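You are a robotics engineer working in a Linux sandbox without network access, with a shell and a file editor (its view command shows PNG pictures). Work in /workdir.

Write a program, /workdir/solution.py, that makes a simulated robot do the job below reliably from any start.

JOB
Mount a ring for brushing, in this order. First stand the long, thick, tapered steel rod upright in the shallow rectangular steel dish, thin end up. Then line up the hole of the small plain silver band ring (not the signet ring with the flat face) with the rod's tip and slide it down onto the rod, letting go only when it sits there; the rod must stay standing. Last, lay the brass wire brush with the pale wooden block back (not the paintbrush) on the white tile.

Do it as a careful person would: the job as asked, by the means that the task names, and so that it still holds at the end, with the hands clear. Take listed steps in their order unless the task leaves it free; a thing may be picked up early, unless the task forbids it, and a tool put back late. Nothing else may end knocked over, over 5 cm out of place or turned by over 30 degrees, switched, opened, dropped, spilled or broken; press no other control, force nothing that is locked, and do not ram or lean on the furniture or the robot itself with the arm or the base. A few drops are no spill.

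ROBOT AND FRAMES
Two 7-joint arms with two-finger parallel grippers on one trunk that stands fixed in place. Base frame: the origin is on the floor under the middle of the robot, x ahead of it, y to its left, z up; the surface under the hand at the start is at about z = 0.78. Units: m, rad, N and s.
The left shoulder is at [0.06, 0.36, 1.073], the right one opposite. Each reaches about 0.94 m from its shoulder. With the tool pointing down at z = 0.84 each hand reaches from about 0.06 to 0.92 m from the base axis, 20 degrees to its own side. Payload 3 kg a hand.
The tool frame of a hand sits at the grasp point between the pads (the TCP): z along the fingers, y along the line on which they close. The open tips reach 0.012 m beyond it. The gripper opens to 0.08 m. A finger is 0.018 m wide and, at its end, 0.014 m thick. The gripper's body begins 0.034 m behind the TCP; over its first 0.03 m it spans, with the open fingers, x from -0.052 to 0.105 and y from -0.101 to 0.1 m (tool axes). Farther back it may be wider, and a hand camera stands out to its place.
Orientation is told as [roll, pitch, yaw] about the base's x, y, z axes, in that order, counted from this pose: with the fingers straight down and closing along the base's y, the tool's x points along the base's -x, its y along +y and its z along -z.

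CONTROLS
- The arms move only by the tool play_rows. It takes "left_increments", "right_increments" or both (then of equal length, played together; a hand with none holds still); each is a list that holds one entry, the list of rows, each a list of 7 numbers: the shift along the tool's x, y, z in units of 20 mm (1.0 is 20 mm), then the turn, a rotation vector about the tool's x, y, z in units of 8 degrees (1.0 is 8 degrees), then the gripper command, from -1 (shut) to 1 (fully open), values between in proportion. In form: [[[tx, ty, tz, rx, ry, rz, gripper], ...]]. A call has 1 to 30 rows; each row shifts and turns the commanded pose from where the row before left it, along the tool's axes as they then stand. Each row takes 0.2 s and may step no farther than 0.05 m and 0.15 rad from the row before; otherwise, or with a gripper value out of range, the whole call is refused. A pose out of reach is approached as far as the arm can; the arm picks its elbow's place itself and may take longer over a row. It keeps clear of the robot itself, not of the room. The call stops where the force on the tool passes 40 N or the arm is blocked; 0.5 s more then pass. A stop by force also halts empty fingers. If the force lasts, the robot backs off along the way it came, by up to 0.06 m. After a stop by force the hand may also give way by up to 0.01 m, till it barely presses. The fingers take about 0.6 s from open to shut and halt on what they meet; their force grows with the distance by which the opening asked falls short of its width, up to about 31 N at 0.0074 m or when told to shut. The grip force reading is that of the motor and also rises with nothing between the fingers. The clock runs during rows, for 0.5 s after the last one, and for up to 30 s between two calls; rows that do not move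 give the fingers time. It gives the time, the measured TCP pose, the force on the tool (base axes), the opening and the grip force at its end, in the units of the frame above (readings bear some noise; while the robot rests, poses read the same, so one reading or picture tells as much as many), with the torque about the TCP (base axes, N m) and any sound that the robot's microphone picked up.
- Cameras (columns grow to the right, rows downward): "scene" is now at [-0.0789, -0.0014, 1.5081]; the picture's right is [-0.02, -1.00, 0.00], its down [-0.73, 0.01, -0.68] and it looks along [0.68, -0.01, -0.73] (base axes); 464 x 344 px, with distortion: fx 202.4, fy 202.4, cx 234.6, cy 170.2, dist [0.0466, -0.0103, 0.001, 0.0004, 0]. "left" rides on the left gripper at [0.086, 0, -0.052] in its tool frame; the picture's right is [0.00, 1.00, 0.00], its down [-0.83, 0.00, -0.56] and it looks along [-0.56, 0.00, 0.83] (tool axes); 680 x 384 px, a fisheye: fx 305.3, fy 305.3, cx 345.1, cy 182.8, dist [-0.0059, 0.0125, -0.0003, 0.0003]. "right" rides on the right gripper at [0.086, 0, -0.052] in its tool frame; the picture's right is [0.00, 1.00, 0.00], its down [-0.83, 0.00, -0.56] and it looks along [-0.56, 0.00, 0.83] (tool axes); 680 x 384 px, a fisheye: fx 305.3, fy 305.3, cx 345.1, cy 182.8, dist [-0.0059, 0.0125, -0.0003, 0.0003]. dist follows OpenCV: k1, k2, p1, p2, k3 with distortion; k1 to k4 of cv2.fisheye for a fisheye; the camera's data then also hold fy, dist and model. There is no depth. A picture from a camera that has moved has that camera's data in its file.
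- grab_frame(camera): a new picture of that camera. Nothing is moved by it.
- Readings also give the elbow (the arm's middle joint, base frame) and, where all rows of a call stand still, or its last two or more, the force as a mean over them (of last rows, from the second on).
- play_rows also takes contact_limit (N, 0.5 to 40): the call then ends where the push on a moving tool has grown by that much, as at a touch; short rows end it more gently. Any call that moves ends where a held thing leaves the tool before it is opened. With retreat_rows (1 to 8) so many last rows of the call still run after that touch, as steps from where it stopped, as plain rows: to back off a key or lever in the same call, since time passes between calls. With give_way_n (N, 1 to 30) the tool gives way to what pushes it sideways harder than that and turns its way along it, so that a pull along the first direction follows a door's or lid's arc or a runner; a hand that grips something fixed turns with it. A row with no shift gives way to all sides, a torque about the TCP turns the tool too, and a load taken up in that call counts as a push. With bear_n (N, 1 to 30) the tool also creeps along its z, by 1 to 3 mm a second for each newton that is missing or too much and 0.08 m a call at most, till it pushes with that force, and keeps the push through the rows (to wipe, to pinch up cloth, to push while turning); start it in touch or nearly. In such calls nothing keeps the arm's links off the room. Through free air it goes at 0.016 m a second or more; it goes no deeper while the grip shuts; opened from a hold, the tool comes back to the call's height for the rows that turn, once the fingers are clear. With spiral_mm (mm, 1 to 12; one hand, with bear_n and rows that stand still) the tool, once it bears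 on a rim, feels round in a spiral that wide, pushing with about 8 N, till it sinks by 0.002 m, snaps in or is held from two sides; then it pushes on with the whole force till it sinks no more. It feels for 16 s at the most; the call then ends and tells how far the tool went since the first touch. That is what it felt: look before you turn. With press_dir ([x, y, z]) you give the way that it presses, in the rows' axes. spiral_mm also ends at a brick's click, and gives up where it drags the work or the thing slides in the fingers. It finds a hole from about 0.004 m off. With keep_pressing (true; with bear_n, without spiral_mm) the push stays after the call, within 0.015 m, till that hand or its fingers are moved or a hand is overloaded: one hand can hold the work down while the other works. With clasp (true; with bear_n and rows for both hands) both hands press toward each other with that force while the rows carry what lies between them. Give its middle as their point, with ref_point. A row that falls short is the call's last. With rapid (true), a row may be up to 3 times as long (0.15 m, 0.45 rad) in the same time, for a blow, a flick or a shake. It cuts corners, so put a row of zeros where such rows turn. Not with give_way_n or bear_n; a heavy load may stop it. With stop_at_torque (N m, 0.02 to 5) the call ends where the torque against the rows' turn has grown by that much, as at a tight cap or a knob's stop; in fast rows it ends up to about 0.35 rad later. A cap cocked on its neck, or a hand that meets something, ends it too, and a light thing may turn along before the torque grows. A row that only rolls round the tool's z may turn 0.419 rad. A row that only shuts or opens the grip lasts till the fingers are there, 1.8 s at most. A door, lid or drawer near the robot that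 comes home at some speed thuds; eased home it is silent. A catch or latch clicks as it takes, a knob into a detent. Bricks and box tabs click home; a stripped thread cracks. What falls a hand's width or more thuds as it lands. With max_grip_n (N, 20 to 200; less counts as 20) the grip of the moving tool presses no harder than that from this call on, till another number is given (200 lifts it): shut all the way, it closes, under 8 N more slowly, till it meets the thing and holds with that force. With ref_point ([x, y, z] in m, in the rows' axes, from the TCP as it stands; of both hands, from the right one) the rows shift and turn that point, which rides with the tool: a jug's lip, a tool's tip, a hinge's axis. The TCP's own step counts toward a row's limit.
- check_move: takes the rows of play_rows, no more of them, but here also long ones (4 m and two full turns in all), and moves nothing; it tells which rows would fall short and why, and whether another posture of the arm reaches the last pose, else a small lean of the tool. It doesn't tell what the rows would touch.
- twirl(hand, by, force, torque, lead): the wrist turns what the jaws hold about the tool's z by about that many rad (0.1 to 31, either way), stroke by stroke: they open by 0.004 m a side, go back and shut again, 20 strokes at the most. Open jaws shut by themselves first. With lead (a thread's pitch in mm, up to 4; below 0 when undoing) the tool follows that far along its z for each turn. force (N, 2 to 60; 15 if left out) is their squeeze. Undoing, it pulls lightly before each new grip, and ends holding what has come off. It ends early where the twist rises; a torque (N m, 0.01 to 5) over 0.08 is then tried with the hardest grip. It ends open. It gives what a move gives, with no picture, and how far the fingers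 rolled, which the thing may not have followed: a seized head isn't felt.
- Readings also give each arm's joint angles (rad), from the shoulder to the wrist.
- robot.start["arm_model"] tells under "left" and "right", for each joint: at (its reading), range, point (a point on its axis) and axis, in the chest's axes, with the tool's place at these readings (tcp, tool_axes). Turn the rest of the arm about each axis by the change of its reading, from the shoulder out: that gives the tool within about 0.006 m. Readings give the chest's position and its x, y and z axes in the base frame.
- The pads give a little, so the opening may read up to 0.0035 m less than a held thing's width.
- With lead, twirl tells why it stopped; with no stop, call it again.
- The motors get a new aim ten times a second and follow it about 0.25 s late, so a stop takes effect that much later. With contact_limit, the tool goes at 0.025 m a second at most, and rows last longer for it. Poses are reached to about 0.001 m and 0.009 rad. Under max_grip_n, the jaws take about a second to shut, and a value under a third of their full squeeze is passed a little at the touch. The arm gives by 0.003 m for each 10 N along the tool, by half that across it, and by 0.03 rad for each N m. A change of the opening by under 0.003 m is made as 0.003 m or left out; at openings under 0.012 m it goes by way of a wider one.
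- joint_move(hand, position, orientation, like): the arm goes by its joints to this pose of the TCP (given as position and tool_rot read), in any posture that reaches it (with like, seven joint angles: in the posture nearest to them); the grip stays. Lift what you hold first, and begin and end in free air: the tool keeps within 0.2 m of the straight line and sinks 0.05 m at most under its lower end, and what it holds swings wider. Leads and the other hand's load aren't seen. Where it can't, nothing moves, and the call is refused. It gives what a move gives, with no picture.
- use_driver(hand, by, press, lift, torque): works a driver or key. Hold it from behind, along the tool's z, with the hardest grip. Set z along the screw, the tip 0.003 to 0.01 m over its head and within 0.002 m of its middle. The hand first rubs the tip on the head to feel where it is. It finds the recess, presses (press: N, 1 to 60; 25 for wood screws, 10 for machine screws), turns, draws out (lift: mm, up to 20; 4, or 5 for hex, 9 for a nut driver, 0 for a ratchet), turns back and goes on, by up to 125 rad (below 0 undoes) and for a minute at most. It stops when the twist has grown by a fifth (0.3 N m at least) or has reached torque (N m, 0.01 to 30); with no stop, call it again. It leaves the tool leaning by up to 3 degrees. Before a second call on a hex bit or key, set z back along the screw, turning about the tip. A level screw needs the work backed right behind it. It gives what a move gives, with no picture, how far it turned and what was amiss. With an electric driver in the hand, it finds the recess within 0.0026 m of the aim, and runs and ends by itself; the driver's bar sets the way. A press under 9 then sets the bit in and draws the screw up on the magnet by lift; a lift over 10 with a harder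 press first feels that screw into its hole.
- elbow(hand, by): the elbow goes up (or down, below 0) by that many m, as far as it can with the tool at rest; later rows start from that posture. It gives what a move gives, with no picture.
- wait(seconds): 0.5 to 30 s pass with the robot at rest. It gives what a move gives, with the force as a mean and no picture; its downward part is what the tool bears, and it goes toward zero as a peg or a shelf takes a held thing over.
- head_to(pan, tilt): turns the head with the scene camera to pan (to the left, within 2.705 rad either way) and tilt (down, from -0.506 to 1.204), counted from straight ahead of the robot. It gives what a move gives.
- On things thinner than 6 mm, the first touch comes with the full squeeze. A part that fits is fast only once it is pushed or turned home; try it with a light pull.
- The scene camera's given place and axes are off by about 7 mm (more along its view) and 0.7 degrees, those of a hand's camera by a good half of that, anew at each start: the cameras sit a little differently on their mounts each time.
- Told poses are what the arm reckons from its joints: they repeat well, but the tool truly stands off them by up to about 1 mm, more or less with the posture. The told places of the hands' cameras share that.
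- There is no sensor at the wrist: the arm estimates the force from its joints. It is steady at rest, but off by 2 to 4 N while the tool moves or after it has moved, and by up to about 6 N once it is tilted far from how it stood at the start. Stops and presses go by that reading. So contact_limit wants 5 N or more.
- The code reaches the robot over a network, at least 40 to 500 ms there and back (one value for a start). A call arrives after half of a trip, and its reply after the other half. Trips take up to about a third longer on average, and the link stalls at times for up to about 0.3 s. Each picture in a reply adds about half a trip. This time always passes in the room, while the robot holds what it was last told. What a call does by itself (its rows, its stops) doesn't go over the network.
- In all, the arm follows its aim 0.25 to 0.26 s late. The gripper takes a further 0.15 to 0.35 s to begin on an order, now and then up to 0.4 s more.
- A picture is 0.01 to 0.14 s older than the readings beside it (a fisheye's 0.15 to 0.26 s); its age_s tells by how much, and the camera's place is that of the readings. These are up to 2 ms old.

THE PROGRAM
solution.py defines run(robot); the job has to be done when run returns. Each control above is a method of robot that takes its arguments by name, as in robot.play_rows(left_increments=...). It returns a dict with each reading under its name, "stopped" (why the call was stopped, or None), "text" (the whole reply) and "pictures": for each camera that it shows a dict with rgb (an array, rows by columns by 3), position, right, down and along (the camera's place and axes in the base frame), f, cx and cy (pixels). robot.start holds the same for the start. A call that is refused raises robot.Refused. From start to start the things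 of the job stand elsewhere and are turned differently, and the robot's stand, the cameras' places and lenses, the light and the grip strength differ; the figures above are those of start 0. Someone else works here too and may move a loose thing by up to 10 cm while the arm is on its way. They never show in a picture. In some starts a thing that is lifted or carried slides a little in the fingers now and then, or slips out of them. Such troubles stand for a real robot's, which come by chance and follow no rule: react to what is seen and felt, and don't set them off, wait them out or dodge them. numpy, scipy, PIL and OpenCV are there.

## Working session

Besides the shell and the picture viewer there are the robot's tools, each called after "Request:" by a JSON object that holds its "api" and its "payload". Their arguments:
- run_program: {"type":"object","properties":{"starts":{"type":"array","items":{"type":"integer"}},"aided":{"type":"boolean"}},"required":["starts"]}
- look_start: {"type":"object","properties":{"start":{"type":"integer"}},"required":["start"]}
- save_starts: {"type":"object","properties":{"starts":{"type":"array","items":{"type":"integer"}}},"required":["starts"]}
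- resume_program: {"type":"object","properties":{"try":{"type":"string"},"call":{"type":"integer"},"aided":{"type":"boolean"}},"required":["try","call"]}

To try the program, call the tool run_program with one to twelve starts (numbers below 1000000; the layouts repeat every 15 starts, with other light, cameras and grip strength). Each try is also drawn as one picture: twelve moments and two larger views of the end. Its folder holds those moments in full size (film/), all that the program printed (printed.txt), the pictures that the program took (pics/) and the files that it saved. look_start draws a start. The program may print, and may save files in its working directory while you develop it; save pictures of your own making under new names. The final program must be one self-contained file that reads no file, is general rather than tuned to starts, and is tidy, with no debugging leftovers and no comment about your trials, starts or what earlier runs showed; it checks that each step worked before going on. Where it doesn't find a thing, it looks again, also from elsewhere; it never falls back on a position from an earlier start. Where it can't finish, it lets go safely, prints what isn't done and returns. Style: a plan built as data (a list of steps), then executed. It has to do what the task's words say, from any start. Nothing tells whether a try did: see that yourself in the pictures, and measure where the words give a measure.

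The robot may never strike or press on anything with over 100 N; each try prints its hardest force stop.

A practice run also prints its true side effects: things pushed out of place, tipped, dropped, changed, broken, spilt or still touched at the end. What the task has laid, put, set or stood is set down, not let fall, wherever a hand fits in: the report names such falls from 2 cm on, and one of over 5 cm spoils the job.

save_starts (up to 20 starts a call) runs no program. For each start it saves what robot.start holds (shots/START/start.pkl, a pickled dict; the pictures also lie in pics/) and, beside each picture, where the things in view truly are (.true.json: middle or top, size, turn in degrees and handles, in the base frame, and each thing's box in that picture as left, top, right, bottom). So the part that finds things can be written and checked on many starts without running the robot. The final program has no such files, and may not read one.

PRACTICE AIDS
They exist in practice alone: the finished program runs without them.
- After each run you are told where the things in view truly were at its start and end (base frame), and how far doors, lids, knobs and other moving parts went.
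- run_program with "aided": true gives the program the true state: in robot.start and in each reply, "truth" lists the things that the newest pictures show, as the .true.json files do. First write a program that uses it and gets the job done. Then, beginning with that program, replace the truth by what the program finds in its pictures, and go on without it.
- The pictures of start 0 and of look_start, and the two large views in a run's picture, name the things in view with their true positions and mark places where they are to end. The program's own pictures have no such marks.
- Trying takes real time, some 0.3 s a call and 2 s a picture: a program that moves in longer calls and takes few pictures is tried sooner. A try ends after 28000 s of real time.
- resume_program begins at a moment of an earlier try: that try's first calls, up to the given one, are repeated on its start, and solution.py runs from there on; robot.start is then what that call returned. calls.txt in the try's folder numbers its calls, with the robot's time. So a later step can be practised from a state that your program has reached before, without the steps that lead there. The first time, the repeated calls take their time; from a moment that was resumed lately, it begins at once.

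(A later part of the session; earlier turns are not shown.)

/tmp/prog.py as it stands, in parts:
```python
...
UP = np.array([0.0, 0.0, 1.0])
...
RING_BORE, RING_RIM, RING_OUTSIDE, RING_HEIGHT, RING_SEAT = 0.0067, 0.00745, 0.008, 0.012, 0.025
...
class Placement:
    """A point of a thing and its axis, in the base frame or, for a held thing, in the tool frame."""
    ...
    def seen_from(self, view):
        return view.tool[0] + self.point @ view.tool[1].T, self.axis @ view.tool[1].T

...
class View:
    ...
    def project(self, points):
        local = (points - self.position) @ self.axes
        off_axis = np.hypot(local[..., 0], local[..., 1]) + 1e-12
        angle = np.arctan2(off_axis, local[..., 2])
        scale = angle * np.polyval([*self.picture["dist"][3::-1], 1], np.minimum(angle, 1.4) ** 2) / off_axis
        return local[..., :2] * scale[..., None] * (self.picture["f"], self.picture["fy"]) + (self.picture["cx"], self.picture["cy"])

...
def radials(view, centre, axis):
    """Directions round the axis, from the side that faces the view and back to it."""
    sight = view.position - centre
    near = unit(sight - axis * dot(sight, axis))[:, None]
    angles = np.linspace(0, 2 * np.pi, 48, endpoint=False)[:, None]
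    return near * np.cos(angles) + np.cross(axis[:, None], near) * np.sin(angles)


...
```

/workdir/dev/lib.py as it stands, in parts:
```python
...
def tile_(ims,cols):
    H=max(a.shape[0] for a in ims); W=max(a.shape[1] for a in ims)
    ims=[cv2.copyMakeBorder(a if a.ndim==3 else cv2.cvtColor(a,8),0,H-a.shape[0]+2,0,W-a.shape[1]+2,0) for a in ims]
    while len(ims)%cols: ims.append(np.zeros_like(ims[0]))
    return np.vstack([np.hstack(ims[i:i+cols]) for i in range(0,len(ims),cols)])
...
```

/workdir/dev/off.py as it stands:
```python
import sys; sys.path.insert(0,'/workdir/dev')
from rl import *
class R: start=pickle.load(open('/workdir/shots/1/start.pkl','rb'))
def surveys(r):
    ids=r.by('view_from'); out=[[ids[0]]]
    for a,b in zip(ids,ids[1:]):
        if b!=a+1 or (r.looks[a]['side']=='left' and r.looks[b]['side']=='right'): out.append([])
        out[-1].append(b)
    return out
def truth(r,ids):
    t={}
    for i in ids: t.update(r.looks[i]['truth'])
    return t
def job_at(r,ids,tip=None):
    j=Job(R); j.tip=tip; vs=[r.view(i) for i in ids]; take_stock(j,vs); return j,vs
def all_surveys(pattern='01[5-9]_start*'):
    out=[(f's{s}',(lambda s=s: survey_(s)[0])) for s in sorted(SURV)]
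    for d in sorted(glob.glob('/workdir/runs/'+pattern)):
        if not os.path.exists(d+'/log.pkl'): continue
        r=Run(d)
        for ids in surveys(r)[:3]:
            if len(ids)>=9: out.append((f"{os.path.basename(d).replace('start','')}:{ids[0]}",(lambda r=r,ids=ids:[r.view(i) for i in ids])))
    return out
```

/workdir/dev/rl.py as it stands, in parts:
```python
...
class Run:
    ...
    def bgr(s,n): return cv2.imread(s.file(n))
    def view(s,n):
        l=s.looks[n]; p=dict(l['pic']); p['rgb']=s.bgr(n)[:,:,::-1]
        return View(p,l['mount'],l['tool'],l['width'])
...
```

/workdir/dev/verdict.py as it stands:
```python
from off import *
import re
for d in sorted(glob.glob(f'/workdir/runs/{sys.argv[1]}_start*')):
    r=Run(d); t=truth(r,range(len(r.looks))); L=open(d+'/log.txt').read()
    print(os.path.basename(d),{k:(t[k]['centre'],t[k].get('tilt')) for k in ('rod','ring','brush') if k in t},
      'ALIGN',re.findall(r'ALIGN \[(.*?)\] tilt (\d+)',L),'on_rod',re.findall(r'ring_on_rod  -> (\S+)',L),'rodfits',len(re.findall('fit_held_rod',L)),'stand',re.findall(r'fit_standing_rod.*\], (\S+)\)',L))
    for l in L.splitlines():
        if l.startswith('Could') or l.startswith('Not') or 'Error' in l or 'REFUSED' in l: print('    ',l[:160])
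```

Request:
{"api": "run_program", "payload": {"starts": [60,61,62,63], "aided": true}}

```text
start 60: the program ran to its end; ended at 276 s after 204 calls; force stops 0; side effects: none; picture: runs/023_start60/film.png
truly, at the start (base frame, m): ring mandrel middle [0.669, 0.069, 0.789], turned -118.0 degrees; done dish top [0.664, -0.157, 0.784], turned 144.0 degrees; plain band ring middle [0.401, 0.166, 0.786], turned 73.0 degrees; brass wire brush middle [0.241, -0.224, 0.798], turned -165.0 degrees; white tile top [0.295, 0.143, 0.786], turned -94.0 degrees; square needle file middle [0.489, -0.254, 0.783], turned -92.0 degrees; round needle file middle [0.467, -0.246, 0.783], turned -89.0 degrees; flat needle file middle [0.445, -0.238, 0.783], turned -86.0 degrees; polishing mop middle [0.52, 0.283, 0.888], turned to -0.0 degrees (shut 0.0, open 360.0); steel dish middle [0.664, -0.157, 0.789], turned 144.0 degrees; pink plastic bowl middle [0.505, -0.015, 0.8], turned -90.0 degrees; borax cake middle [0.505, -0.015, 0.794], turned -90.0 degrees; flat-nose pliers handle middle [0.35, -0.217, 0.783], turned to 0.0 degrees (shut 0.0, open 28.0); flat-nose pliers middle [0.35, -0.228, 0.784], turned 9.0 degrees; red bottle cap middle [0.32, -0.145, 0.786], turned -90.0 degrees; paintbrush middle [0.357, -0.038, 0.784], turned -147.0 degrees
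truly, at the end (base frame, m): ring mandrel middle [0.663, -0.156, 0.894], turned 37.0 degrees; done dish top [0.664, -0.157, 0.784], turned 144.0 degrees; brass wire brush middle [0.298, 0.148, 0.805], turned -176.0 degrees; white tile top [0.295, 0.143, 0.786], turned -94.0 degrees; bath lid middle [0.469, -0.79, 0.908], turned to -0.0 degrees (shut 0.0, open 105.0); steel bench block middle [0.365, -0.53, 0.79], turned -82.0 degrees; scale tare button middle [0.439, -0.615, 0.799], slid to -0.0 (shut 0.0, open 0.002); bench polisher middle [0.52, 0.42, 0.859], turned -90.0 degrees; ultrasonic bath middle [0.47, -0.79, 0.842], turned -90.0 degrees; bench polisher plug middle [0.62, 0.637, 0.885], turned 0.0 degrees; soldering brick middle [0.281, -0.364, 0.798], turned -90.0 degrees; scale middle [0.525, -0.56, 0.789], turned -90.0 degrees; bath switch middle [0.41, -0.84, 0.816], turned to 13.0 degrees (shut 13.0, open -13.0); rouge bar middle [0.37, 0.37, 0.791], turned -75.0 degrees; polisher switch middle [0.456, 0.385, 0.809], turned to 13.0 degrees (shut 13.0, open -13.0); round-nose pliers middle [0.47, -0.423, 0.784], turned 6.0 degrees
truly, parts that move: polishing mop turns from 0 (shut) to 360 (open) degrees: -0 at the start, -0 to -0 on the way, -0 at the end; flat-nose pliers handle turns from 0 (shut) to 28 (open) degrees: 0 at the start, 0 to 0 on the way, 0 at the end; round-nose pliers handle turns from 0 (shut) to 28 (open) degrees: 0 at the start, 0 to 0 on the way, 0 at the end; scale tare button slides from 0 (shut) to 2 (open) mm: -0 at the start, -0 to -0 on the way, -0 at the end; tweezers arm turns from 0 (shut) to 4 (open) degrees: 0 at the start, 0 to 0 on the way, 0 at the end; bath lid turns from 0 (shut) to 105 (open) degrees: -0 at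 the start, -0 to -0 on the way, -0 at the end; polisher switch turns from 13 (shut) to -13 (open) degrees: 13 at the start, 13 to 13 on the way, 13 at the end; catch drawer slides from 0 (shut) to 270 (open) mm: 0 at the start, 0 to 0 on the way, 0 at the end
END clock 275.8

start 61: the program ran to its end; ended at 419 s after 305 calls; force stops 0; side effects: none; picture: runs/023_start61/film.png
truly, at the start (base frame, m): ring mandrel middle [0.635, 0.089, 0.79], turned 87.0 degrees; done dish top [0.648, -0.292, 0.784], turned -45.0 degrees; plain band ring middle [0.324, 0.091, 0.786], turned -77.0 degrees; brass wire brush middle [0.241, -0.224, 0.798], turned -165.0 degrees; white tile top [0.295, 0.143, 0.786], turned -94.0 degrees; polishing mop middle [0.52, 0.283, 0.888], turned to -0.0 degrees (shut 0.0, open 360.0); fine emery stick middle [0.454, 0.199, 0.783], turned -89.0 degrees; coarse emery stick middle [0.428, 0.199, 0.783], turned -93.0 degrees; bench polisher middle [0.52, 0.42, 0.859], turned -90.0 degrees; steel dish middle [0.648, -0.292, 0.789], turned -45.0 degrees; polisher switch middle [0.456, 0.385, 0.809], turned to 13.0 degrees (shut 13.0, open -13.0); square needle file middle [0.489, -0.254, 0.783], turned -92.0 degrees; round needle file middle [0.467, -0.246, 0.783], turned -89.0 degrees; round-nose pliers handle middle [0.464, -0.411, 0.783], turned to 0.0 degrees (shut 0.0, open 28.0); pink plastic bowl middle [0.505, -0.015, 0.8], turned -90.0 degrees; white tile offcut middle [0.301, 0.144, 0.783], turned -90.0 degrees
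truly, at the end (base frame, m): ring mandrel middle [0.647, -0.291, 0.894], turned 76.0 degrees; done dish top [0.648, -0.292, 0.784], turned -45.0 degrees; plain band ring middle [0.647, -0.291, 0.979], turned -125.0 degrees; brass wire brush middle [0.298, 0.146, 0.805], turned -176.0 degrees; white tile top [0.295, 0.143, 0.786], turned -94.0 degrees; bath lid middle [0.469, -0.79, 0.908], turned to -0.0 degrees (shut 0.0, open 105.0); steel bench block middle [0.365, -0.53, 0.79], turned -82.0 degrees; scale tare button middle [0.439, -0.615, 0.799], slid to -0.0 (shut 0.0, open 0.002); bench polisher middle [0.52, 0.42, 0.859], turned -90.0 degrees; ultrasonic bath middle [0.47, -0.79, 0.842], turned -90.0 degrees; bench polisher plug middle [0.62, 0.637, 0.885], turned 0.0 degrees; soldering brick middle [0.281, -0.364, 0.798], turned -90.0 degrees; scale middle [0.525, -0.56, 0.789], turned -90.0 degrees; bath switch middle [0.41, -0.84, 0.816], turned to 13.0 degrees (shut 13.0, open -13.0); rouge bar middle [0.37, 0.37, 0.791], turned -75.0 degrees; polisher switch middle [0.456, 0.385, 0.809], turned to 13.0 degrees (shut 13.0, open -13.0)
truly, parts that move: polishing mop turns from 0 (shut) to 360 (open) degrees: -0 at the start, -0 to -0 on the way, -0 at the end; polisher switch turns from 13 (shut) to -13 (open) degrees: 13 at the start, 13 to 13 on the way, 13 at the end; round-nose pliers handle turns from 0 (shut) to 28 (open) degrees: 0 at the start, 0 to 0 on the way, 0 at the end; flat-nose pliers handle turns from 0 (shut) to 28 (open) degrees: 0 at the start, 0 to 0 on the way, 0 at the end; scale tare button slides from 0 (shut) to 2 (open) mm: -0 at the start, -0 to -0 on the way, -0 at the end; tweezers arm turns from 0 (shut) to 4 (open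) degrees: 0 at the start, 0 to 0 on the way, 0 at the end; bath lid turns from 0 (shut) to 105 (open) degrees: -0 at the start, -0 to -0 on the way, -0 at the end; catch drawer slides from 0 (shut) to 270 (open) mm: 0 at the start, 0 to 0 on the way, 0 at the end
Could not slide the ring onto the rod: the ring is not to be seen
END clock 418.9

start 62: the program ran to its end; ended at 315 s after 201 calls; force stops 0; side effects: none; picture: runs/023_start62/film.png
truly, at the start (base frame, m): ring mandrel middle [0.613, 0.072, 0.79], turned 4.0 degrees; done dish top [0.604, -0.184, 0.784], turned -122.0 degrees; plain band ring middle [0.472, 0.065, 0.786], turned -5.0 degrees; brass wire brush middle [0.24, -0.211, 0.798], turned 11.0 degrees; white tile top [0.295, 0.143, 0.786], turned -94.0 degrees; polishing mop middle [0.52, 0.283, 0.888], turned to -0.0 degrees (shut 0.0, open 360.0); square needle file middle [0.489, -0.254, 0.783], turned -92.0 degrees; round needle file middle [0.467, -0.246, 0.783], turned -89.0 degrees; flat needle file middle [0.445, -0.238, 0.783], turned -86.0 degrees; steel dish middle [0.604, -0.184, 0.789], turned -122.0 degrees; bench polisher middle [0.52, 0.42, 0.859], turned -90.0 degrees; flat-nose pliers middle [0.35, -0.228, 0.784], turned 9.0 degrees; flat-nose pliers handle middle [0.35, -0.217, 0.783], turned to 0.0 degrees (shut 0.0, open 28.0); pink plastic bowl middle [0.505, -0.015, 0.8], turned -90.0 degrees; borax cake middle [0.505, -0.015, 0.794], turned -90.0 degrees; fine emery stick middle [0.454, 0.199, 0.783], turned -89.0 degrees
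truly, at the end (base frame, m): ring mandrel middle [0.604, -0.186, 0.894], turned 119.0 degrees; done dish top [0.604, -0.184, 0.784], turned -122.0 degrees; brass wire brush middle [0.3, 0.146, 0.805], turned 4.0 degrees; white tile top [0.295, 0.143, 0.786], turned -94.0 degrees; bath lid middle [0.469, -0.79, 0.908], turned to -0.0 degrees (shut 0.0, open 105.0); steel bench block middle [0.365, -0.53, 0.79], turned -82.0 degrees; scale tare button middle [0.439, -0.615, 0.799], slid to -0.0 (shut 0.0, open 0.002); bench polisher middle [0.52, 0.42, 0.859], turned -90.0 degrees; ultrasonic bath middle [0.47, -0.79, 0.842], turned -90.0 degrees; bench polisher plug middle [0.62, 0.637, 0.885], turned 0.0 degrees; soldering brick middle [0.281, -0.364, 0.798], turned -90.0 degrees; scale middle [0.525, -0.56, 0.789], turned -90.0 degrees; bath switch middle [0.41, -0.84, 0.816], turned to 13.0 degrees (shut 13.0, open -13.0); polisher switch middle [0.456, 0.385, 0.809], turned to 13.0 degrees (shut 13.0, open -13.0); rouge bar middle [0.37, 0.37, 0.791], turned -75.0 degrees; round-nose pliers middle [0.47, -0.423, 0.784], turned 6.0 degrees
truly, parts that move: polishing mop turns from 0 (shut) to 360 (open) degrees: -0 at the start, -0 to -0 on the way, -0 at the end; flat-nose pliers handle turns from 0 (shut) to 28 (open) degrees: 0 at the start, 0 to 0 on the way, 0 at the end; polisher switch turns from 13 (shut) to -13 (open) degrees: 13 at the start, 13 to 13 on the way, 13 at the end; round-nose pliers handle turns from 0 (shut) to 28 (open) degrees: 0 at the start, 0 to 0 on the way, 0 at the end; scale tare button slides from 0 (shut) to 2 (open) mm: -0 at the start, -0 to -0 on the way, -0 at the end; tweezers arm turns from 0 (shut) to 4 (open) degrees: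 0 at the start, 0 to 0 on the way, 0 at the end; bath lid turns from 0 (shut) to 105 (open) degrees: -0 at the start, -0 to -0 on the way, -0 at the end; catch drawer slides from 0 (shut) to 270 (open) mm: 0 at the start, 0 to 0 on the way, 0 at the end
END clock 314.4

start 63: the program ran to its end; ended at 622 s after 456 calls; force stops 0; side effects: none; picture: runs/023_start63/film.png
truly, at the start (base frame, m): ring mandrel middle [0.685, 0.071, 0.789], turned -162.0 degrees; done dish top [0.623, -0.273, 0.784], turned 27.0 degrees; brass wire brush middle [0.386, -0.165, 0.798], turned 124.0 degrees; white tile top [0.295, 0.143, 0.786], turned -94.0 degrees; polishing mop middle [0.52, 0.283, 0.888], turned to -0.0 degrees (shut 0.0, open 360.0); round needle file middle [0.467, -0.246, 0.783], turned -89.0 degrees; square needle file middle [0.489, -0.254, 0.783], turned -92.0 degrees; flat needle file middle [0.445, -0.238, 0.783], turned -86.0 degrees; flat-nose pliers middle [0.35, -0.228, 0.784], turned 9.0 degrees; flat-nose pliers handle middle [0.35, -0.217, 0.783], turned to 0.0 degrees (shut 0.0, open 28.0); steel dish middle [0.623, -0.273, 0.789], turned 27.0 degrees; red bottle cap middle [0.32, -0.145, 0.786], turned -90.0 degrees; crucible shard middle [0.302, -0.186, 0.782], turned -90.0 degrees; steel tweezers middle [0.304, -0.247, 0.784], turned -1.0 degrees; tweezers arm middle [0.296, -0.251, 0.784], turned to 0.0 degrees (shut 0.0, open 4.0); round-nose pliers handle middle [0.464, -0.411, 0.783], turned to 0.0 degrees (shut 0.0, open 28.0)
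truly, at the end (base frame, m): ring mandrel middle [0.62, -0.273, 0.894], turned 78.0 degrees; done dish top [0.623, -0.273, 0.784], turned 27.0 degrees; plain band ring middle [0.62, -0.273, 0.979], turned -68.0 degrees; brass wire brush middle [0.297, 0.147, 0.805], turned -176.0 degrees; white tile top [0.295, 0.143, 0.786], turned -94.0 degrees; bath lid middle [0.469, -0.79, 0.908], turned to -0.0 degrees (shut 0.0, open 105.0); steel bench block middle [0.365, -0.53, 0.79], turned -82.0 degrees; scale tare button middle [0.439, -0.615, 0.799], slid to -0.0 (shut 0.0, open 0.002); bench polisher middle [0.52, 0.42, 0.859], turned -90.0 degrees; ultrasonic bath middle [0.47, -0.79, 0.842], turned -90.0 degrees; bench polisher plug middle [0.62, 0.637, 0.885], turned 0.0 degrees; soldering brick middle [0.281, -0.364, 0.798], turned -90.0 degrees; scale middle [0.525, -0.56, 0.789], turned -90.0 degrees; bath switch middle [0.41, -0.84, 0.816], turned to 13.0 degrees (shut 13.0, open -13.0); rouge bar middle [0.37, 0.37, 0.791], turned -75.0 degrees; round-nose pliers middle [0.47, -0.423, 0.784], turned 6.0 degrees
truly, parts that move: polishing mop turns from 0 (shut) to 360 (open) degrees: -0 at the start, -0 to -0 on the way, -0 at the end; flat-nose pliers handle turns from 0 (shut) to 28 (open) degrees: 0 at the start, 0 to 0 on the way, 0 at the end; tweezers arm turns from 0 (shut) to 4 (open) degrees: 0 at the start, 0 to 0 on the way, 0 at the end; round-nose pliers handle turns from 0 (shut) to 28 (open) degrees: 0 at the start, 0 to 0 on the way, 0 at the end; scale tare button slides from 0 (shut) to 2 (open) mm: -0 at the start, -0 to -0 on the way, -0 at the end; bath lid turns from 0 (shut) to 105 (open) degrees: -0 at the start, -0 to -0 on the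 way, -0 at the end; polisher switch turns from 13 (shut) to -13 (open) degrees: 13 at the start, 13 to 13 on the way, 13 at the end; catch drawer slides from 0 (shut) to 270 (open) mm: 0 at the start, 0 to 0 on the way, 0 at the end
Could not slide the ring onto the rod: the ring did not slide down to its seat
END clock 622.0
```

```bash
cd /workdir; dev/py dev/verdict.py 023; for s in 60 61 62; do grep -E "home|ALIGN" runs/023_start$s/log.txt; echo; done; grep -v "jm " runs/023_start63/log.txt | sed -n '/take_ring/,$p' | cut -c1-210 | head -120
```

```text
023_start60 {'rod': ([0.663, -0.156, 0.894], 90), 'ring': ([0.663, -0.156, 0.979], 0), 'brush': ([0.298, 0.148, 0.805], 0)} ALIGN [(' 0. -1.', '0')] on_rod ['0.890'] rodfits 2 stand ['0.842', '0.717', '0.718']
023_start61 {'rod': ([0.647, -0.291, 0.894], 90), 'ring': ([0.647, -0.291, 0.979], 1), 'brush': ([0.298, 0.146, 0.805], 0)} ALIGN [('0. 0.', '1')] on_rod ['0.018', '0.836'] rodfits 2 stand ['0.834', '0.812', '0.675', '0.719']
     Could not slide the ring onto the rod: the ring is not to be seen
023_start62 {'rod': ([0.604, -0.186, 0.894], 90), 'ring': ([0.604, -0.186, 0.979], 1), 'brush': ([0.3, 0.146, 0.805], 0)} ALIGN [('0. 0.', '1')] on_rod ['0.845'] rodfits 2 stand ['0.725', '0.684', '0.710']
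023_start63 {'rod': ([0.62, -0.273, 0.894], 90), 'ring': ([0.62, -0.273, 0.979], 0), 'brush': ([0.297, 0.147, 0.805], 0)} ALIGN [(' 0. -2.', '18'), (' 0. -2.', '14'), (' 0. -2.', '14'), (' 0. -1.', '12'), (' 0. -1.', '9'), ('0. 0.', '0')] on_rod ['0.014', '0.768'] rodfits 2 stand ['0.812', '0.733', '0.707', '0.721', '0.728', '0.739', '0.710', '0.603', '0.614']
     Could not slide the ring onto the rod: the ring did not slide down to its seat
    home [-0.2175 -0.2677  0.087 ]
    home [-0.0175  0.0323 -0.413 ]
  ALIGN [ 0. -1.] tilt 0 resid [-0.0175  0.0323 -0.413 ]

    home [ 0.6083 -0.7622  0.2349]
    home [-0.3917  0.5378  0.0349]
    home [ 0.3083  0.1378 -0.4651]
    home [-0.0917  0.2378  0.0349]
  ALIGN [0. 0.] tilt 1 resid [-0.0917  0.2378  0.0349]

    home [-0.2413 -0.0619 -0.547 ]
  ALIGN [0. 0.] tilt 1 resid [-0.2413 -0.0619 -0.547 ]

  look 24 call 134 take_ring [0.272  0.2506 0.8465] w 0.0264 {'ring': ([0.271, 0.25, 0.786], 0, 74.0)}
   locate ring -> Found([0.2721 0.2519 0.792 ] yaw6.5 s1.25) 0.0s
  look 25 call 137 take_ring [0.2723 0.2514 0.8165] w 0.0264 {'ring': ([0.271, 0.25, 0.786], 0, 74.0)}
   locate ring -> Found([0.2716 0.2521 0.792 ] yaw-12.1 s1.09) 0.0s
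   go Route(right m-2.14 d4.89 az-80 q[ 0.88  0.44 -0.36  2.15 -0.54  0.88 -0.8 ]) clock 196.8
  look 26 call 153 line_up_ring [ 0.5559 -0.2339  1.0349] w 0.0156 {'ring': ([0.555, -0.233, 1.024], 0, -136.0)}
  look 27 call 156 line_up_ring [ 0.6108 -0.1986  1.0355] w 0.0156 {'ring': ([0.611, -0.198, 1.025], 0, -136.0)}
  look 28 call 159 line_up_ring [ 0.6738 -0.2131  1.035 ] w 0.0156 {'ring': ([0.673, -0.212, 1.024], 0, -136.0)}
   fit_standing_rod  -> ([ 0.6199 -0.2723  1.0042], 0.733) 0.4s
   fit_held_ring  -> Placement([-12.3138  -0.3639   8.9495] [ 0.7963  0.0016 -0.6049]) 0.8s
    home [-0.3844  0.5368 -0.5134]
    home [ 0.6156  0.8368 -0.5134]
    home [-0.6844  0.5368 -0.3134]
    home [ 0.0156 -0.1632 -0.8134]
  ALIGN [ 0. -2.] tilt 18 resid [ 0.0156 -0.1632 -0.8134]
  STOP call 174 play_rows stopped in row 6 (right hand): the force on the tool changed by as much as was asked; the  [([0.6198, -0.2716, 1.023], [1.7, -0.7, -0.4], 0.0156)]
  look 29 call 178 line_up_ring [ 0.5551 -0.2344  1.0359] w 0.0156 {'ring': ([0.555, -0.233, 1.025], 5, -135.0)}
  look 30 call 181 line_up_ring [ 0.6098 -0.1996  1.0355] w 0.0156 {'ring': ([0.609, -0.198, 1.025], 5, -135.0)}
  look 31 call 184 line_up_ring [ 0.6736 -0.2134  1.0353] w 0.0156 {'ring': ([0.673, -0.212, 1.024], 5, -135.0)}
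   fit_standing_rod  -> ([ 0.62   -0.2727  1.004 ], 0.707) 0.4s
   fit_held_ring  -> Placement([-10.2239  -0.332    8.1742] [ 0.8031  0.0016 -0.5958]) 0.9s
    home [0.1489 1.75   0.0526]
    home [-0.0511  0.15   -0.5474]
  ALIGN [ 0. -2.] tilt 14 resid [-0.0511  0.15   -0.5474]
  STOP call 193 play_rows stopped in row 4 (right hand): the force on the tool changed by as much as was asked; the  [([0.6198, -0.2718, 1.0226], [0.2, -0.9, 0.1], 0.0156)]
  look 32 call 197 line_up_ring [ 0.5556 -0.2342  1.0351] w 0.0156 {'ring': ([0.555, -0.233, 1.024], 5, -135.0)}
  look 33 call 200 line_up_ring [ 0.6102 -0.1993  1.0348] w 0.0156 {'ring': ([0.61, -0.198, 1.024], 5, -135.0)}
  look 34 call 203 line_up_ring [ 0.6739 -0.2138  1.0351] w 0.0156 {'ring': ([0.673, -0.213, 1.024], 5, -135.0)}
   fit_standing_rod  -> ([ 0.62   -0.2726  1.0042], 0.721) 0.4s
   fit_held_ring  -> Placement([-10.0062  -0.1981   7.9487] [ 0.8057  0.0016 -0.5923]) 0.8s
    home [0.0328 0.7428 0.5202]
    home [-0.0672 -0.4572 -0.1798]
    home [ 0.0328 -0.6572  0.5202]
    home [ 0.7328 -0.4572  0.0202]
  ALIGN [ 0. -2.] tilt 14 resid [ 0.7328 -0.4572  0.0202]
  STOP call 218 play_rows stopped in row 4 (right hand): the force on the tool changed by as much as was asked; the  [([0.6198, -0.2722, 1.0226], [1.1, -1.1, 0.5], 0.0156)]
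  look 35 call 222 line_up_ring [ 0.5551 -0.234   1.0353] w 0.0156 {'ring': ([0.555, -0.233, 1.025], 6, -134.0)}
  look 36 call 225 line_up_ring [ 0.6099 -0.199   1.0345] w 0.0156 {'ring': ([0.61, -0.198, 1.024], 6, -134.0)}
  look 37 call 228 line_up_ring [ 0.6733 -0.2132  1.0353] w 0.0156 {'ring': ([0.673, -0.212, 1.025], 6, -134.0)}
   fit_standing_rod  -> ([ 0.62   -0.2727  1.004 ], 0.728) 0.4s
   fit_held_ring  -> Placement([-9.7039 -0.2968  7.8253] [ 0.8023  0.0016 -0.597 ]) 0.8s
    home [ 0.1257  1.3355 -0.2819]
    home [-0.1743 -0.3645 -0.0819]
    home [0.3257 1.2355 0.0181]
    home [-0.2743  0.2355 -0.0819]
  ALIGN [ 0. -1.] tilt 12 resid [-0.2743  0.2355 -0.0819]
  STOP call 243 play_rows stopped in row 4 (right hand): the force on the tool changed by as much as was asked; the  [([0.6202, -0.2708, 1.0222], [0.3, -0.8, -0.7], 0.0155)]
  look 38 call 247 line_up_ring [ 0.5554 -0.2338  1.036 ] w 0.0155 {'ring': ([0.555, -0.233, 1.025], 10, -133.0)}
  look 39 call 250 line_up_ring [ 0.6099 -0.1987  1.0357] w 0.0155 {'ring': ([0.61, -0.198, 1.025], 10, -133.0)}
  look 40 call 253 line_up_ring [ 0.6737 -0.2138  1.0353] w 0.0155 {'ring': ([0.673, -0.213, 1.025], 10, -133.0)}
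   fit_standing_rod  -> ([ 0.6199 -0.2723  1.0042], 0.739) 0.4s
   fit_held_ring  -> Placement([-9.1983 -0.1539  7.8492] [ 0.8009  0.0016 -0.5988]) 0.8s
    home [ 0.5131  0.9505 -0.4121]
    home [ 0.0131  0.3505 -0.7121]
    home [-0.3869  0.4505 -0.3121]
    home [-0.2869  0.3505 -0.6121]
  ALIGN [ 0. -1.] tilt 9 resid [-0.2869  0.3505 -0.6121]
  STOP call 268 play_rows stopped in row 4 (right hand): the force on the tool changed by as much as was asked; the  [([0.62, -0.2717, 1.0215], [0.1, 0.4, 2.8], 0.0153)]
Could not slide the ring onto the rod: the ring did not slide down to its seat
   go Route(right m-0.22 dNone az130 q[ 1.31  0.55 -0.15  1.94  1.12  0.68  1.15]) clock 355.7
  STOP call 280 play_rows stopped in row 30 (right hand): the force on the tool changed by as much as was asked; the [([0.2713, 0.2532, 0.7976], [-2.3, 0.9, 1.1], 0.0155)]
   locate dish -> Found([ 0.6237 -0.2725  0.798 ] yaw27.2 s1.16) 1.9s
   fit_standing_rod  -> ([ 0.6203 -0.2722  1.0045], 0.710) 2.2s
   find_standing_rod  -> [ 0.6203 -0.2722  1.0045] 2.5s
   ring_on_rod  -> 0.014 0.0s
   locate ring -> Found([0.2737 0.2524 0.792 ] yaw5.7 s1.10) 1.1s
   locate tile -> Found([0.299  0.1475 0.786 ] yaw4.3 s1.02) 2.2s
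   locate brushes0 -> Found([ 0.3873 -0.1643  0.816 ] yaw124.6 s0.96) 1.6s
   locate brushes1 -> None 2.2s
   locate brushes2 -> None 1.6s
   locate brushes3 -> None 2.2s
   go Route(left m-1.18 d0.78 az130 q[ 0.46 -0.04  0.15  2.72 -0.19  1.23 -0.13]) clock 481.1
  look 59 call 375 take_ring [0.2737 0.2521 0.8467] w 0.0257 {'ring': ([0.272, 0.252, 0.786], 0, 81.0)}
   locate ring -> Found([0.273 0.253 0.792] yaw-41.8 s1.34) 0.0s
  look 60 call 378 take_ring [0.2731 0.2528 0.8171] w 0.0257 {'ring': ([0.272, 0.252, 0.786], 0, 81.0)}
   locate ring -> Found([0.2724 0.2531 0.792 ] yaw48.1 s1.21) 0.0s
   go Route(left m-2.34 d5.93 az-20 q[ 0.64  0.7   0.23  1.78 -1.76  0.44 -1.12]) clock 519.7
  look 61 call 394 line_up_ring [ 0.5942 -0.1979  1.0345] w 0.0153 {'ring': ([0.593, -0.197, 1.024], 0, -68.0)}
  look 62 call 397 line_up_ring [ 0.55   -0.2459  1.0345] w 0.0153 {'ring': ([0.549, -0.245, 1.025], 0, -68.0)}
  look 63 call 400 line_up_ring [ 0.5529 -0.3105  1.0349] w 0.0153 {'ring': ([0.552, -0.31, 1.025], 0, -68.0)}
   fit_standing_rod  -> ([ 0.6196 -0.2729  1.0043], 0.603) 0.4s
   fit_held_ring  -> Placement([-7.9141  0.0145  6.4103] [ 0.7093 -0.     -0.7049]) 0.8s
    home [ 0.2989 -0.3686 -0.3091]
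    home [-0.6011 -0.2686 -0.8091]
    home [ 0.4989  0.0314 -0.7091]
    home [-0.7011  0.0314 -1.0091]
  ALIGN [0. 0.] tilt 0 resid [-0.7011  0.0314 -1.0091]
  STOP call 415 play_rows stopped in row 28 (left hand): the force on the tool changed by as much as was asked; the  [([0.6205, -0.2745, 0.989], [-2.4, -0.6, 1.5], 0.0153)]
  look 64 call 419 mount_ring [ 0.5648 -0.2533  0.9886] w 0.0454 {'ring': ([0.62, -0.273, 0.979], 0, -68.0)}
  look 65 call 422 mount_ring [ 0.5461 -0.2464  1.0494] w 0.0454 {'ring': ([0.62, -0.273, 0.979], 0, -68.0)}
   fit_standing_rod  -> ([ 0.6196 -0.273   1.0047], 0.614) 0.3s
   ring_on_rod  -> 0.768 0.0s
   go Route(right m-0.30 d[0.  0.5] az125 q[-0.29 -0.06  0.69  2.67  0.78  0.8   0.73]) clock 571.8
  look 66 call 433 take_brush [ 0.3875 -0.1645  0.8574] w 0.0458 {'brush': ([0.386, -0.165, 0.798], 0, 124.0)}
   locate brushes0 -> Found([ 0.3877 -0.1646  0.816 ] yaw124.6 s0.99) 0.0s
   go Route(right m-0.17 dNone az-176 q[0.78 0.47 0.26 1.94 0.32 1.07 0.75]) clock 595.3
  look 67 call 446 lay_brush [0.2991 0.1474 0.8831] w 0.0222 {'brush': ([0.298, 0.147, 0.874], 0, -176.0)}
   locate tile -> Found([0.299  0.1474 0.786 ] yaw3.9 s0.61) 0.2s
  STOP call 449 play_rows stopped in row 24 (right hand): the force on the tool changed by as much as was asked; the [([0.2986, 0.147, 0.8133], [1.2, -0.1, 0.8], 0.0222)]
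  look 68 call 453 lay_brush [0.2976 0.1469 0.9336] w 0.0572 {'brush': ([0.297, 0.147, 0.805], 0, -176.0)}
   locate brushes_on_tile0 -> Found([0.2984 0.1473 0.822 ] yaw4.9 s0.64) 0.0s
   locate brushes_on_tile1 -> Found([0.3007 0.1413 0.808 ] yaw5.8 s0.41) 0.0s
END clock 622.0
```

```bash
cd /workdir; grep -E "go Route" runs/023_start63/log.txt | head -4 | cut -c1-150; cat dev/zring.py; cat dev/t_ring.py; cat src/b_view.py
```

```text
   go Route(left m-0.31 d[0.2 0. ] az-162 q[ 0.38  0.68  0.04  1.46  0.12  1.16 -2.47]) clock 91.2
   go Route(left m-1.10 d0.0 az-180 q[ 0.64  1.16  0.14  0.86 -0.02  1.25 -2.43]) clock 137.1
   go Route(right m-2.04 d0.6 az130 q[ 1.34  0.51 -0.19  1.95  1.1   0.7   1.18]) clock 165.9
   go Route(right m-2.14 d4.89 az-80 q[ 0.88  0.44 -0.36  2.15 -0.54  0.88 -0.8 ]) clock 196.8
import sys; sys.path.insert(0,'/workdir/dev')
from rl import *
ims=[]
for d in sys.argv[1:]:
    r=Run(d); row=[]
    for c in r.calls:
        if c[0]!='fit_held_ring': continue
        h=Held(**c[2][1])
        for n in c[1][0][1]:
            v=r.view(n); cen,ax=h.seen_from(v); c0=v.project(v.tool[0]-0.01*UP).astype(int); im=r.bgr(n)
            im=cv2.copyMakeBorder(im,50,50,50,50,0)[c0[1]+10:c0[1]+90,c0[0]+10:c0[0]+90]
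            im=cv2.resize(cv2.convertScaleAbs(im,alpha=1.5),None,fx=3,fy=3,interpolation=cv2.INTER_CUBIC)
            rad=radials(v,cen[None],ax[None])[0]
            for P,col in ((cen+ax*0.006+rad[::3]*RING_RIM,(0,0,255)),(cen-ax*0.006+rad[18:31:2]*RING_BORE,(0,255,0))):
                for p in (v.project(P)-c0+40+0.5)*3-0.5: cv2.circle(im,(int(round(p[0])),int(round(p[1]))),1,col,-1)
            cv2.putText(im,'%s:%d t%s'%(d.split('start')[1],n,r.looks[n]['truth'].get('ring',{}).get('tilt')),(3,14),0,0.5,(0,255,255),1)
            row.append(im)
    ims+=(row+[np.zeros((240,240,3),np.uint8)]*6)[:6]
cv2.imwrite('/tmp/a.png',tile_(ims,6))
import sys; sys.path.insert(0,'/workdir/dev')
from rl import *
_s=prog.search; last=[0]
def s2(*a,**k):
    r=_s(*a,**k); last[0]=max(last[0],r[1]); return r
prog.search=s2
for d in sys.argv[1:]:
    r=Run(d)
    cs=[c for c in r.calls if c[0]=='fit_held_ring']
    if not cs: continue
    c=cs[0]; held=Held(**c[1][1][1]); ns=c[1][0][1]
    perp=np.cross((0,1,0),held.axis); B=np.array([perp,(0,1,0),held.axis])
    tr=[(np.array(r.looks[n]['truth']['ring']['centre'])-r.looks[n]['tool'][0])@r.looks[n]['tool'][1] for n in ns if 'ring' in r.looks[n]['truth']]
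    print(d,'true-nominal (perp,y,axis)',(B@(np.mean(tr,0)-held.point)*1000).round(2) if tr else None,'tilt',[r.looks[n]['truth'].get('ring',{}).get('tilt') for n in ns])
    for q in [[n] for n in ns[:3]]+[ns]:
        last[0]=0; h=fit_held_ring([r.view(n) for n in q],held)
        print('   ',(B@(h.point-held.point)*1000).round(2),'tilt %.1f'%np.degrees(np.cross(held.axis,h.axis)[1]),'%.2f'%last[0],end='')
    print()


# ---------------------------------------------------------------- pictures

class Grid:
    """Square cells over a part of the table; the first index runs along x."""

    def __init__(self, area, cell):
        self.cell = cell
        self.x = np.arange(area[0], area[1], cell)
        self.y = np.arange(area[2], area[3], cell)
        self.shape = (len(self.x), len(self.y))

    def point(self, index, z):
        return np.stack(np.broadcast_arrays(self.x[0] + index[0] * self.cell, self.y[0] + index[1] * self.cell, z), -1)

    def index(self, points):
        return (points[..., 0] - self.x[0]) / self.cell, (points[..., 1] - self.y[0]) / self.cell


def around(point, reach):
    return point[0] - reach, point[0] + reach, point[1] - reach, point[1] + reach


class View:
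    """A picture from a hand camera. The mount holds that camera's shift and turn from its told place."""

    def __init__(self, picture, mount, tool, opening):
        self.picture, self.mount, self.tool = picture, mount, tool
        self.colour = np.log(np.asarray(picture["rgb"], np.float32) + 12)
        self.smooth = blur(self.colour.mean(2), 0.6)
        self.place()
        rows, columns = np.indices(self.smooth.shape)
        clear = (np.hypot(columns - picture["cx"], rows - picture["cy"]) < picture["f"] * 1.05).astype(np.uint8)
        for box in finger_boxes(opening) + [((-0.024, 0.024), (y - 0.02, y + 0.02), (-0.05, -0.034)) for y in np.arange(-0.08, 0.09, 0.02)]:
            hull = cv2.convexHull(self.project(tool[0] + box_points(*box, 0.01) @ tool[1].T).astype(np.int32))
            cv2.fillConvexPoly(clear, hull, 0)
        self.clear = cv2.erode(clear, np.ones((3, 3), np.uint8)).astype(np.float32)
        self.well_clear = cv2.erode(clear, np.ones((25, 25), np.uint8), borderValue=1).astype(np.float32)
        self.table_tints = np.median(tints(self.colour[40:240:4, 140:540:4]), axis=(0, 1))

    def place(self):
        told = np.array([self.picture[k] for k in ("right", "down", "along")], float).T
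        self.position = self.picture["position"] + told @ self.mount[:3]
        self.axes = Rotation.from_matrix(told).as_matrix() @ turn(self.mount[3:])

    def project(self, points):
        local = (points - self.position) @ self.axes
        off_axis = np.hypot(local[..., 0], local[..., 1]) + 1e-12
        angle = np.arctan2(off_axis, local[..., 2])
        scale = angle * np.polyval([*self.picture["dist"][3::-1], 1], np.minimum(angle, 1.4) ** 2) / off_axis
        return local[..., :2] * scale[..., None] * (self.picture["f"], self.picture["fy"]) + (self.picture["cx"], self.picture["cy"])

    def rays(self, pixels):
        flat = (pixels - (self.picture["cx"], self.picture["cy"])) / (self.picture["f"], self.picture["fy"])
        radius = angle = np.linalg.norm(flat, axis=-1, keepdims=True) + 1e-12
        for _ in range(5):
            angle = radius / np.polyval([*self.picture["dist"][3::-1], 1], angle ** 2)
        return np.concatenate([flat / radius * np.sin(angle), np.cos(angle)], -1) @ self.axes.T

    def on_level(self, pixels, z):
        rays = self.rays(pixels)
        return self.position + rays * (z - self.position[2]) / rays[..., 2:]

    def sample(self, points, *layers):
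        """The layers' values where a two-dimensional array of points shows."""
        pixels = self.project(points).astype(np.float32)
        return [cv2.remap(layer, pixels, None, cv2.INTER_LINEAR) for layer in layers]

    def top_view(self, grid, z, slant=1.0):
        """The picture drawn onto the level z, and a weight that falls off with the slant of the sight."""
        points = grid.point(np.indices(np.array(grid.shape) // 8 + 2) * 8, z)
        steepness = np.linalg.norm(points[..., :2] - self.position[:2], axis=-1) / (self.position[2] - z)
        pixels, weight = (cv2.warpAffine(np.float32(layer), np.eye(2, 3) * 8, grid.shape[::-1])
                          for layer in (self.project(points), np.exp(-(steepness / slant) ** 2)))
        seen = cv2.erode(cv2.remap(self.well_clear, pixels, None, cv2.INTER_NEAREST), np.ones((5, 5), np.uint8))
        return cv2.remap(self.colour, pixels, None, cv2.INTER_LINEAR), seen * weight


def blur(image, sigma):
    return cv2.GaussianBlur(image, (0, 0), sigma)


def calibrate(views):
    """Finds the cameras' mounts from patches of the table top that show in several views."""
    grid, half = Grid(WORK_AREA, 0.0015), 14
    mounts = list({id(v.mount): v.mount for v in views}.values())

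    def set_mounts(values):
        for mount, value in zip(mounts, values.reshape(-1, 6)):
            mount[:] = value
        for view in views:
            view.place()

    for reach, stride, tolerance in ((12, 36, 0.0015), (3, 18, 0.0003)):
        maps = []
        for view in views:
            colour, weight = view.top_view(grid, TABLE)
            grey = colour.mean(2)
            maps.append((np.tanh((blur(grey, 0.8) - blur(grey, 4)) / 0.05), ndimage.minimum_filter(weight, 2 * (half + reach), mode="constant")))
        matches = []
        for i in range(half + reach, grid.shape[0] - half - reach, stride):
            for j in range(half + reach, grid.shape[1] - half - reach, stride):
                seen = sorted((k for k, m in enumerate(maps) if m[1][i, j] > 0.2), key=lambda k: -maps[k][1][i, j])[:6]
                for a, b in [(a, b) for a in seen[:2] for b in seen if seen.index(b) > seen.index(a)]:
                    patch = maps[a][0][i - half:i + half + 1, j - half:j + half + 1]
                    r = half + reach
                    fit = cv2.matchTemplate(maps[b][0][i - r:i + r + 1, j - r:j + r + 1], patch, cv2.TM_CCOEFF_NORMED)
                    u, v = np.unravel_index(fit.argmax(), fit.shape)
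                    if fit[u, v] < 0.55 or not (0 < u < 2 * reach and 0 < v < 2 * reach):
                        continue
                    c = fit[u - 1:u + 2, v - 1:v + 2].astype(float)
                    cross = (c[0, 2] + c[2, 0] - c[0, 0] - c[2, 2]) / 4
                    sharpness = np.array([[2 * c[1, 1] - c[0, 1] - c[2, 1], cross], [cross, 2 * c[1, 1] - c[1, 0] - c[1, 2]]])
                    if np.linalg.eigvalsh(sharpness)[0] < 0.01:
                        continue
                    shift = np.linalg.solve(sharpness, [(c[2, 1] - c[0, 1]) / 2, (c[1, 2] - c[1, 0]) / 2]) + (u - reach, v - reach)
                    matches.append(((a, b), (views[a].project(grid.point((i, j), TABLE)), views[b].project(grid.point(shift + (i, j), TABLE))),
                                    np.linalg.cholesky(sharpness / 0.2)))
        if len(matches) < 30:
            return False
        which, pixels, weights = (np.array(column) for column in zip(*matches))

        def misfit(values):
            set_mounts(values)
            spots = np.zeros(which.shape + (3,))
            for k, view in enumerate(views):
                spots[which == k] = view.on_level(pixels[which == k], TABLE)
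            gaps = np.einsum("ni,nij->nj", (spots[:, 0] - spots[:, 1])[:, :2], weights)
            size = np.linalg.norm(gaps, axis=1, keepdims=True) / tolerance + 1e-9
            prior = values.reshape(-1, 6) / ([0.005] * 3 + [0.01] * 3)
            return np.append(gaps / tolerance / np.sqrt(1 + size ** 2), prior)

        set_mounts(least_squares(misfit, np.concatenate(mounts), x_scale=0.003).x)
    return True
```

```bash
cd /workdir; cat > dev/zring.py <<'E'
import sys; sys.path.insert(0,'/workdir/dev')
from rl import *
ims=[]
for d in sys.argv[1:]:
    r=Run(d); cs=[c for c in r.calls if c[0]=='fit_held_ring'][:1]
    for c in cs:
      for h in (None,Placement(**c[1][1][1]),Placement(**c[2][1])):
        for n in c[1][0][1]:
            v=r.view(n); c0=v.project(v.tool[0]-0.01*UP).astype(int); im=r.bgr(n)
            im=cv2.copyMakeBorder(im,50,50,50,50,0)[c0[1]+10:c0[1]+90,c0[0]+10:c0[0]+90]
            im=cv2.resize(cv2.convertScaleAbs(im,alpha=1.3),None,fx=4,fy=4,interpolation=cv2.INTER_CUBIC)
            if h:
                cen,ax=h.seen_from(v); rad=radials(v,cen[None],ax[None])[0]
                for P,col in ((cen+ax*0.006+rad[::3]*RING_RIM,(0,0,255)),(cen-ax*0.006+rad[18:31:2]*RING_BORE,(0,255,0)),(cen-ax*0.006+rad[[-8,-6,-4,-2,0,2,4,6,8]]*RING_OUTSIDE,(255,255,0))):
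                    for p in (v.project(P)-c0+40+0.5)*4-0.5: cv2.circle(im,(int(round(p[0])),int(round(p[1]))),1,col,-1)
            cv2.putText(im,'%s:%d t%s'%(d.split('start')[1],n,r.looks[n]['truth'].get('ring',{}).get('tilt')),(3,14),0,0.5,(0,255,255),1)
            ims.append(im)
cv2.imwrite('/tmp/a.png',tile_(ims,3))
E
dev/py dev/zring.py 023_start63
```

```text
(no output)
```

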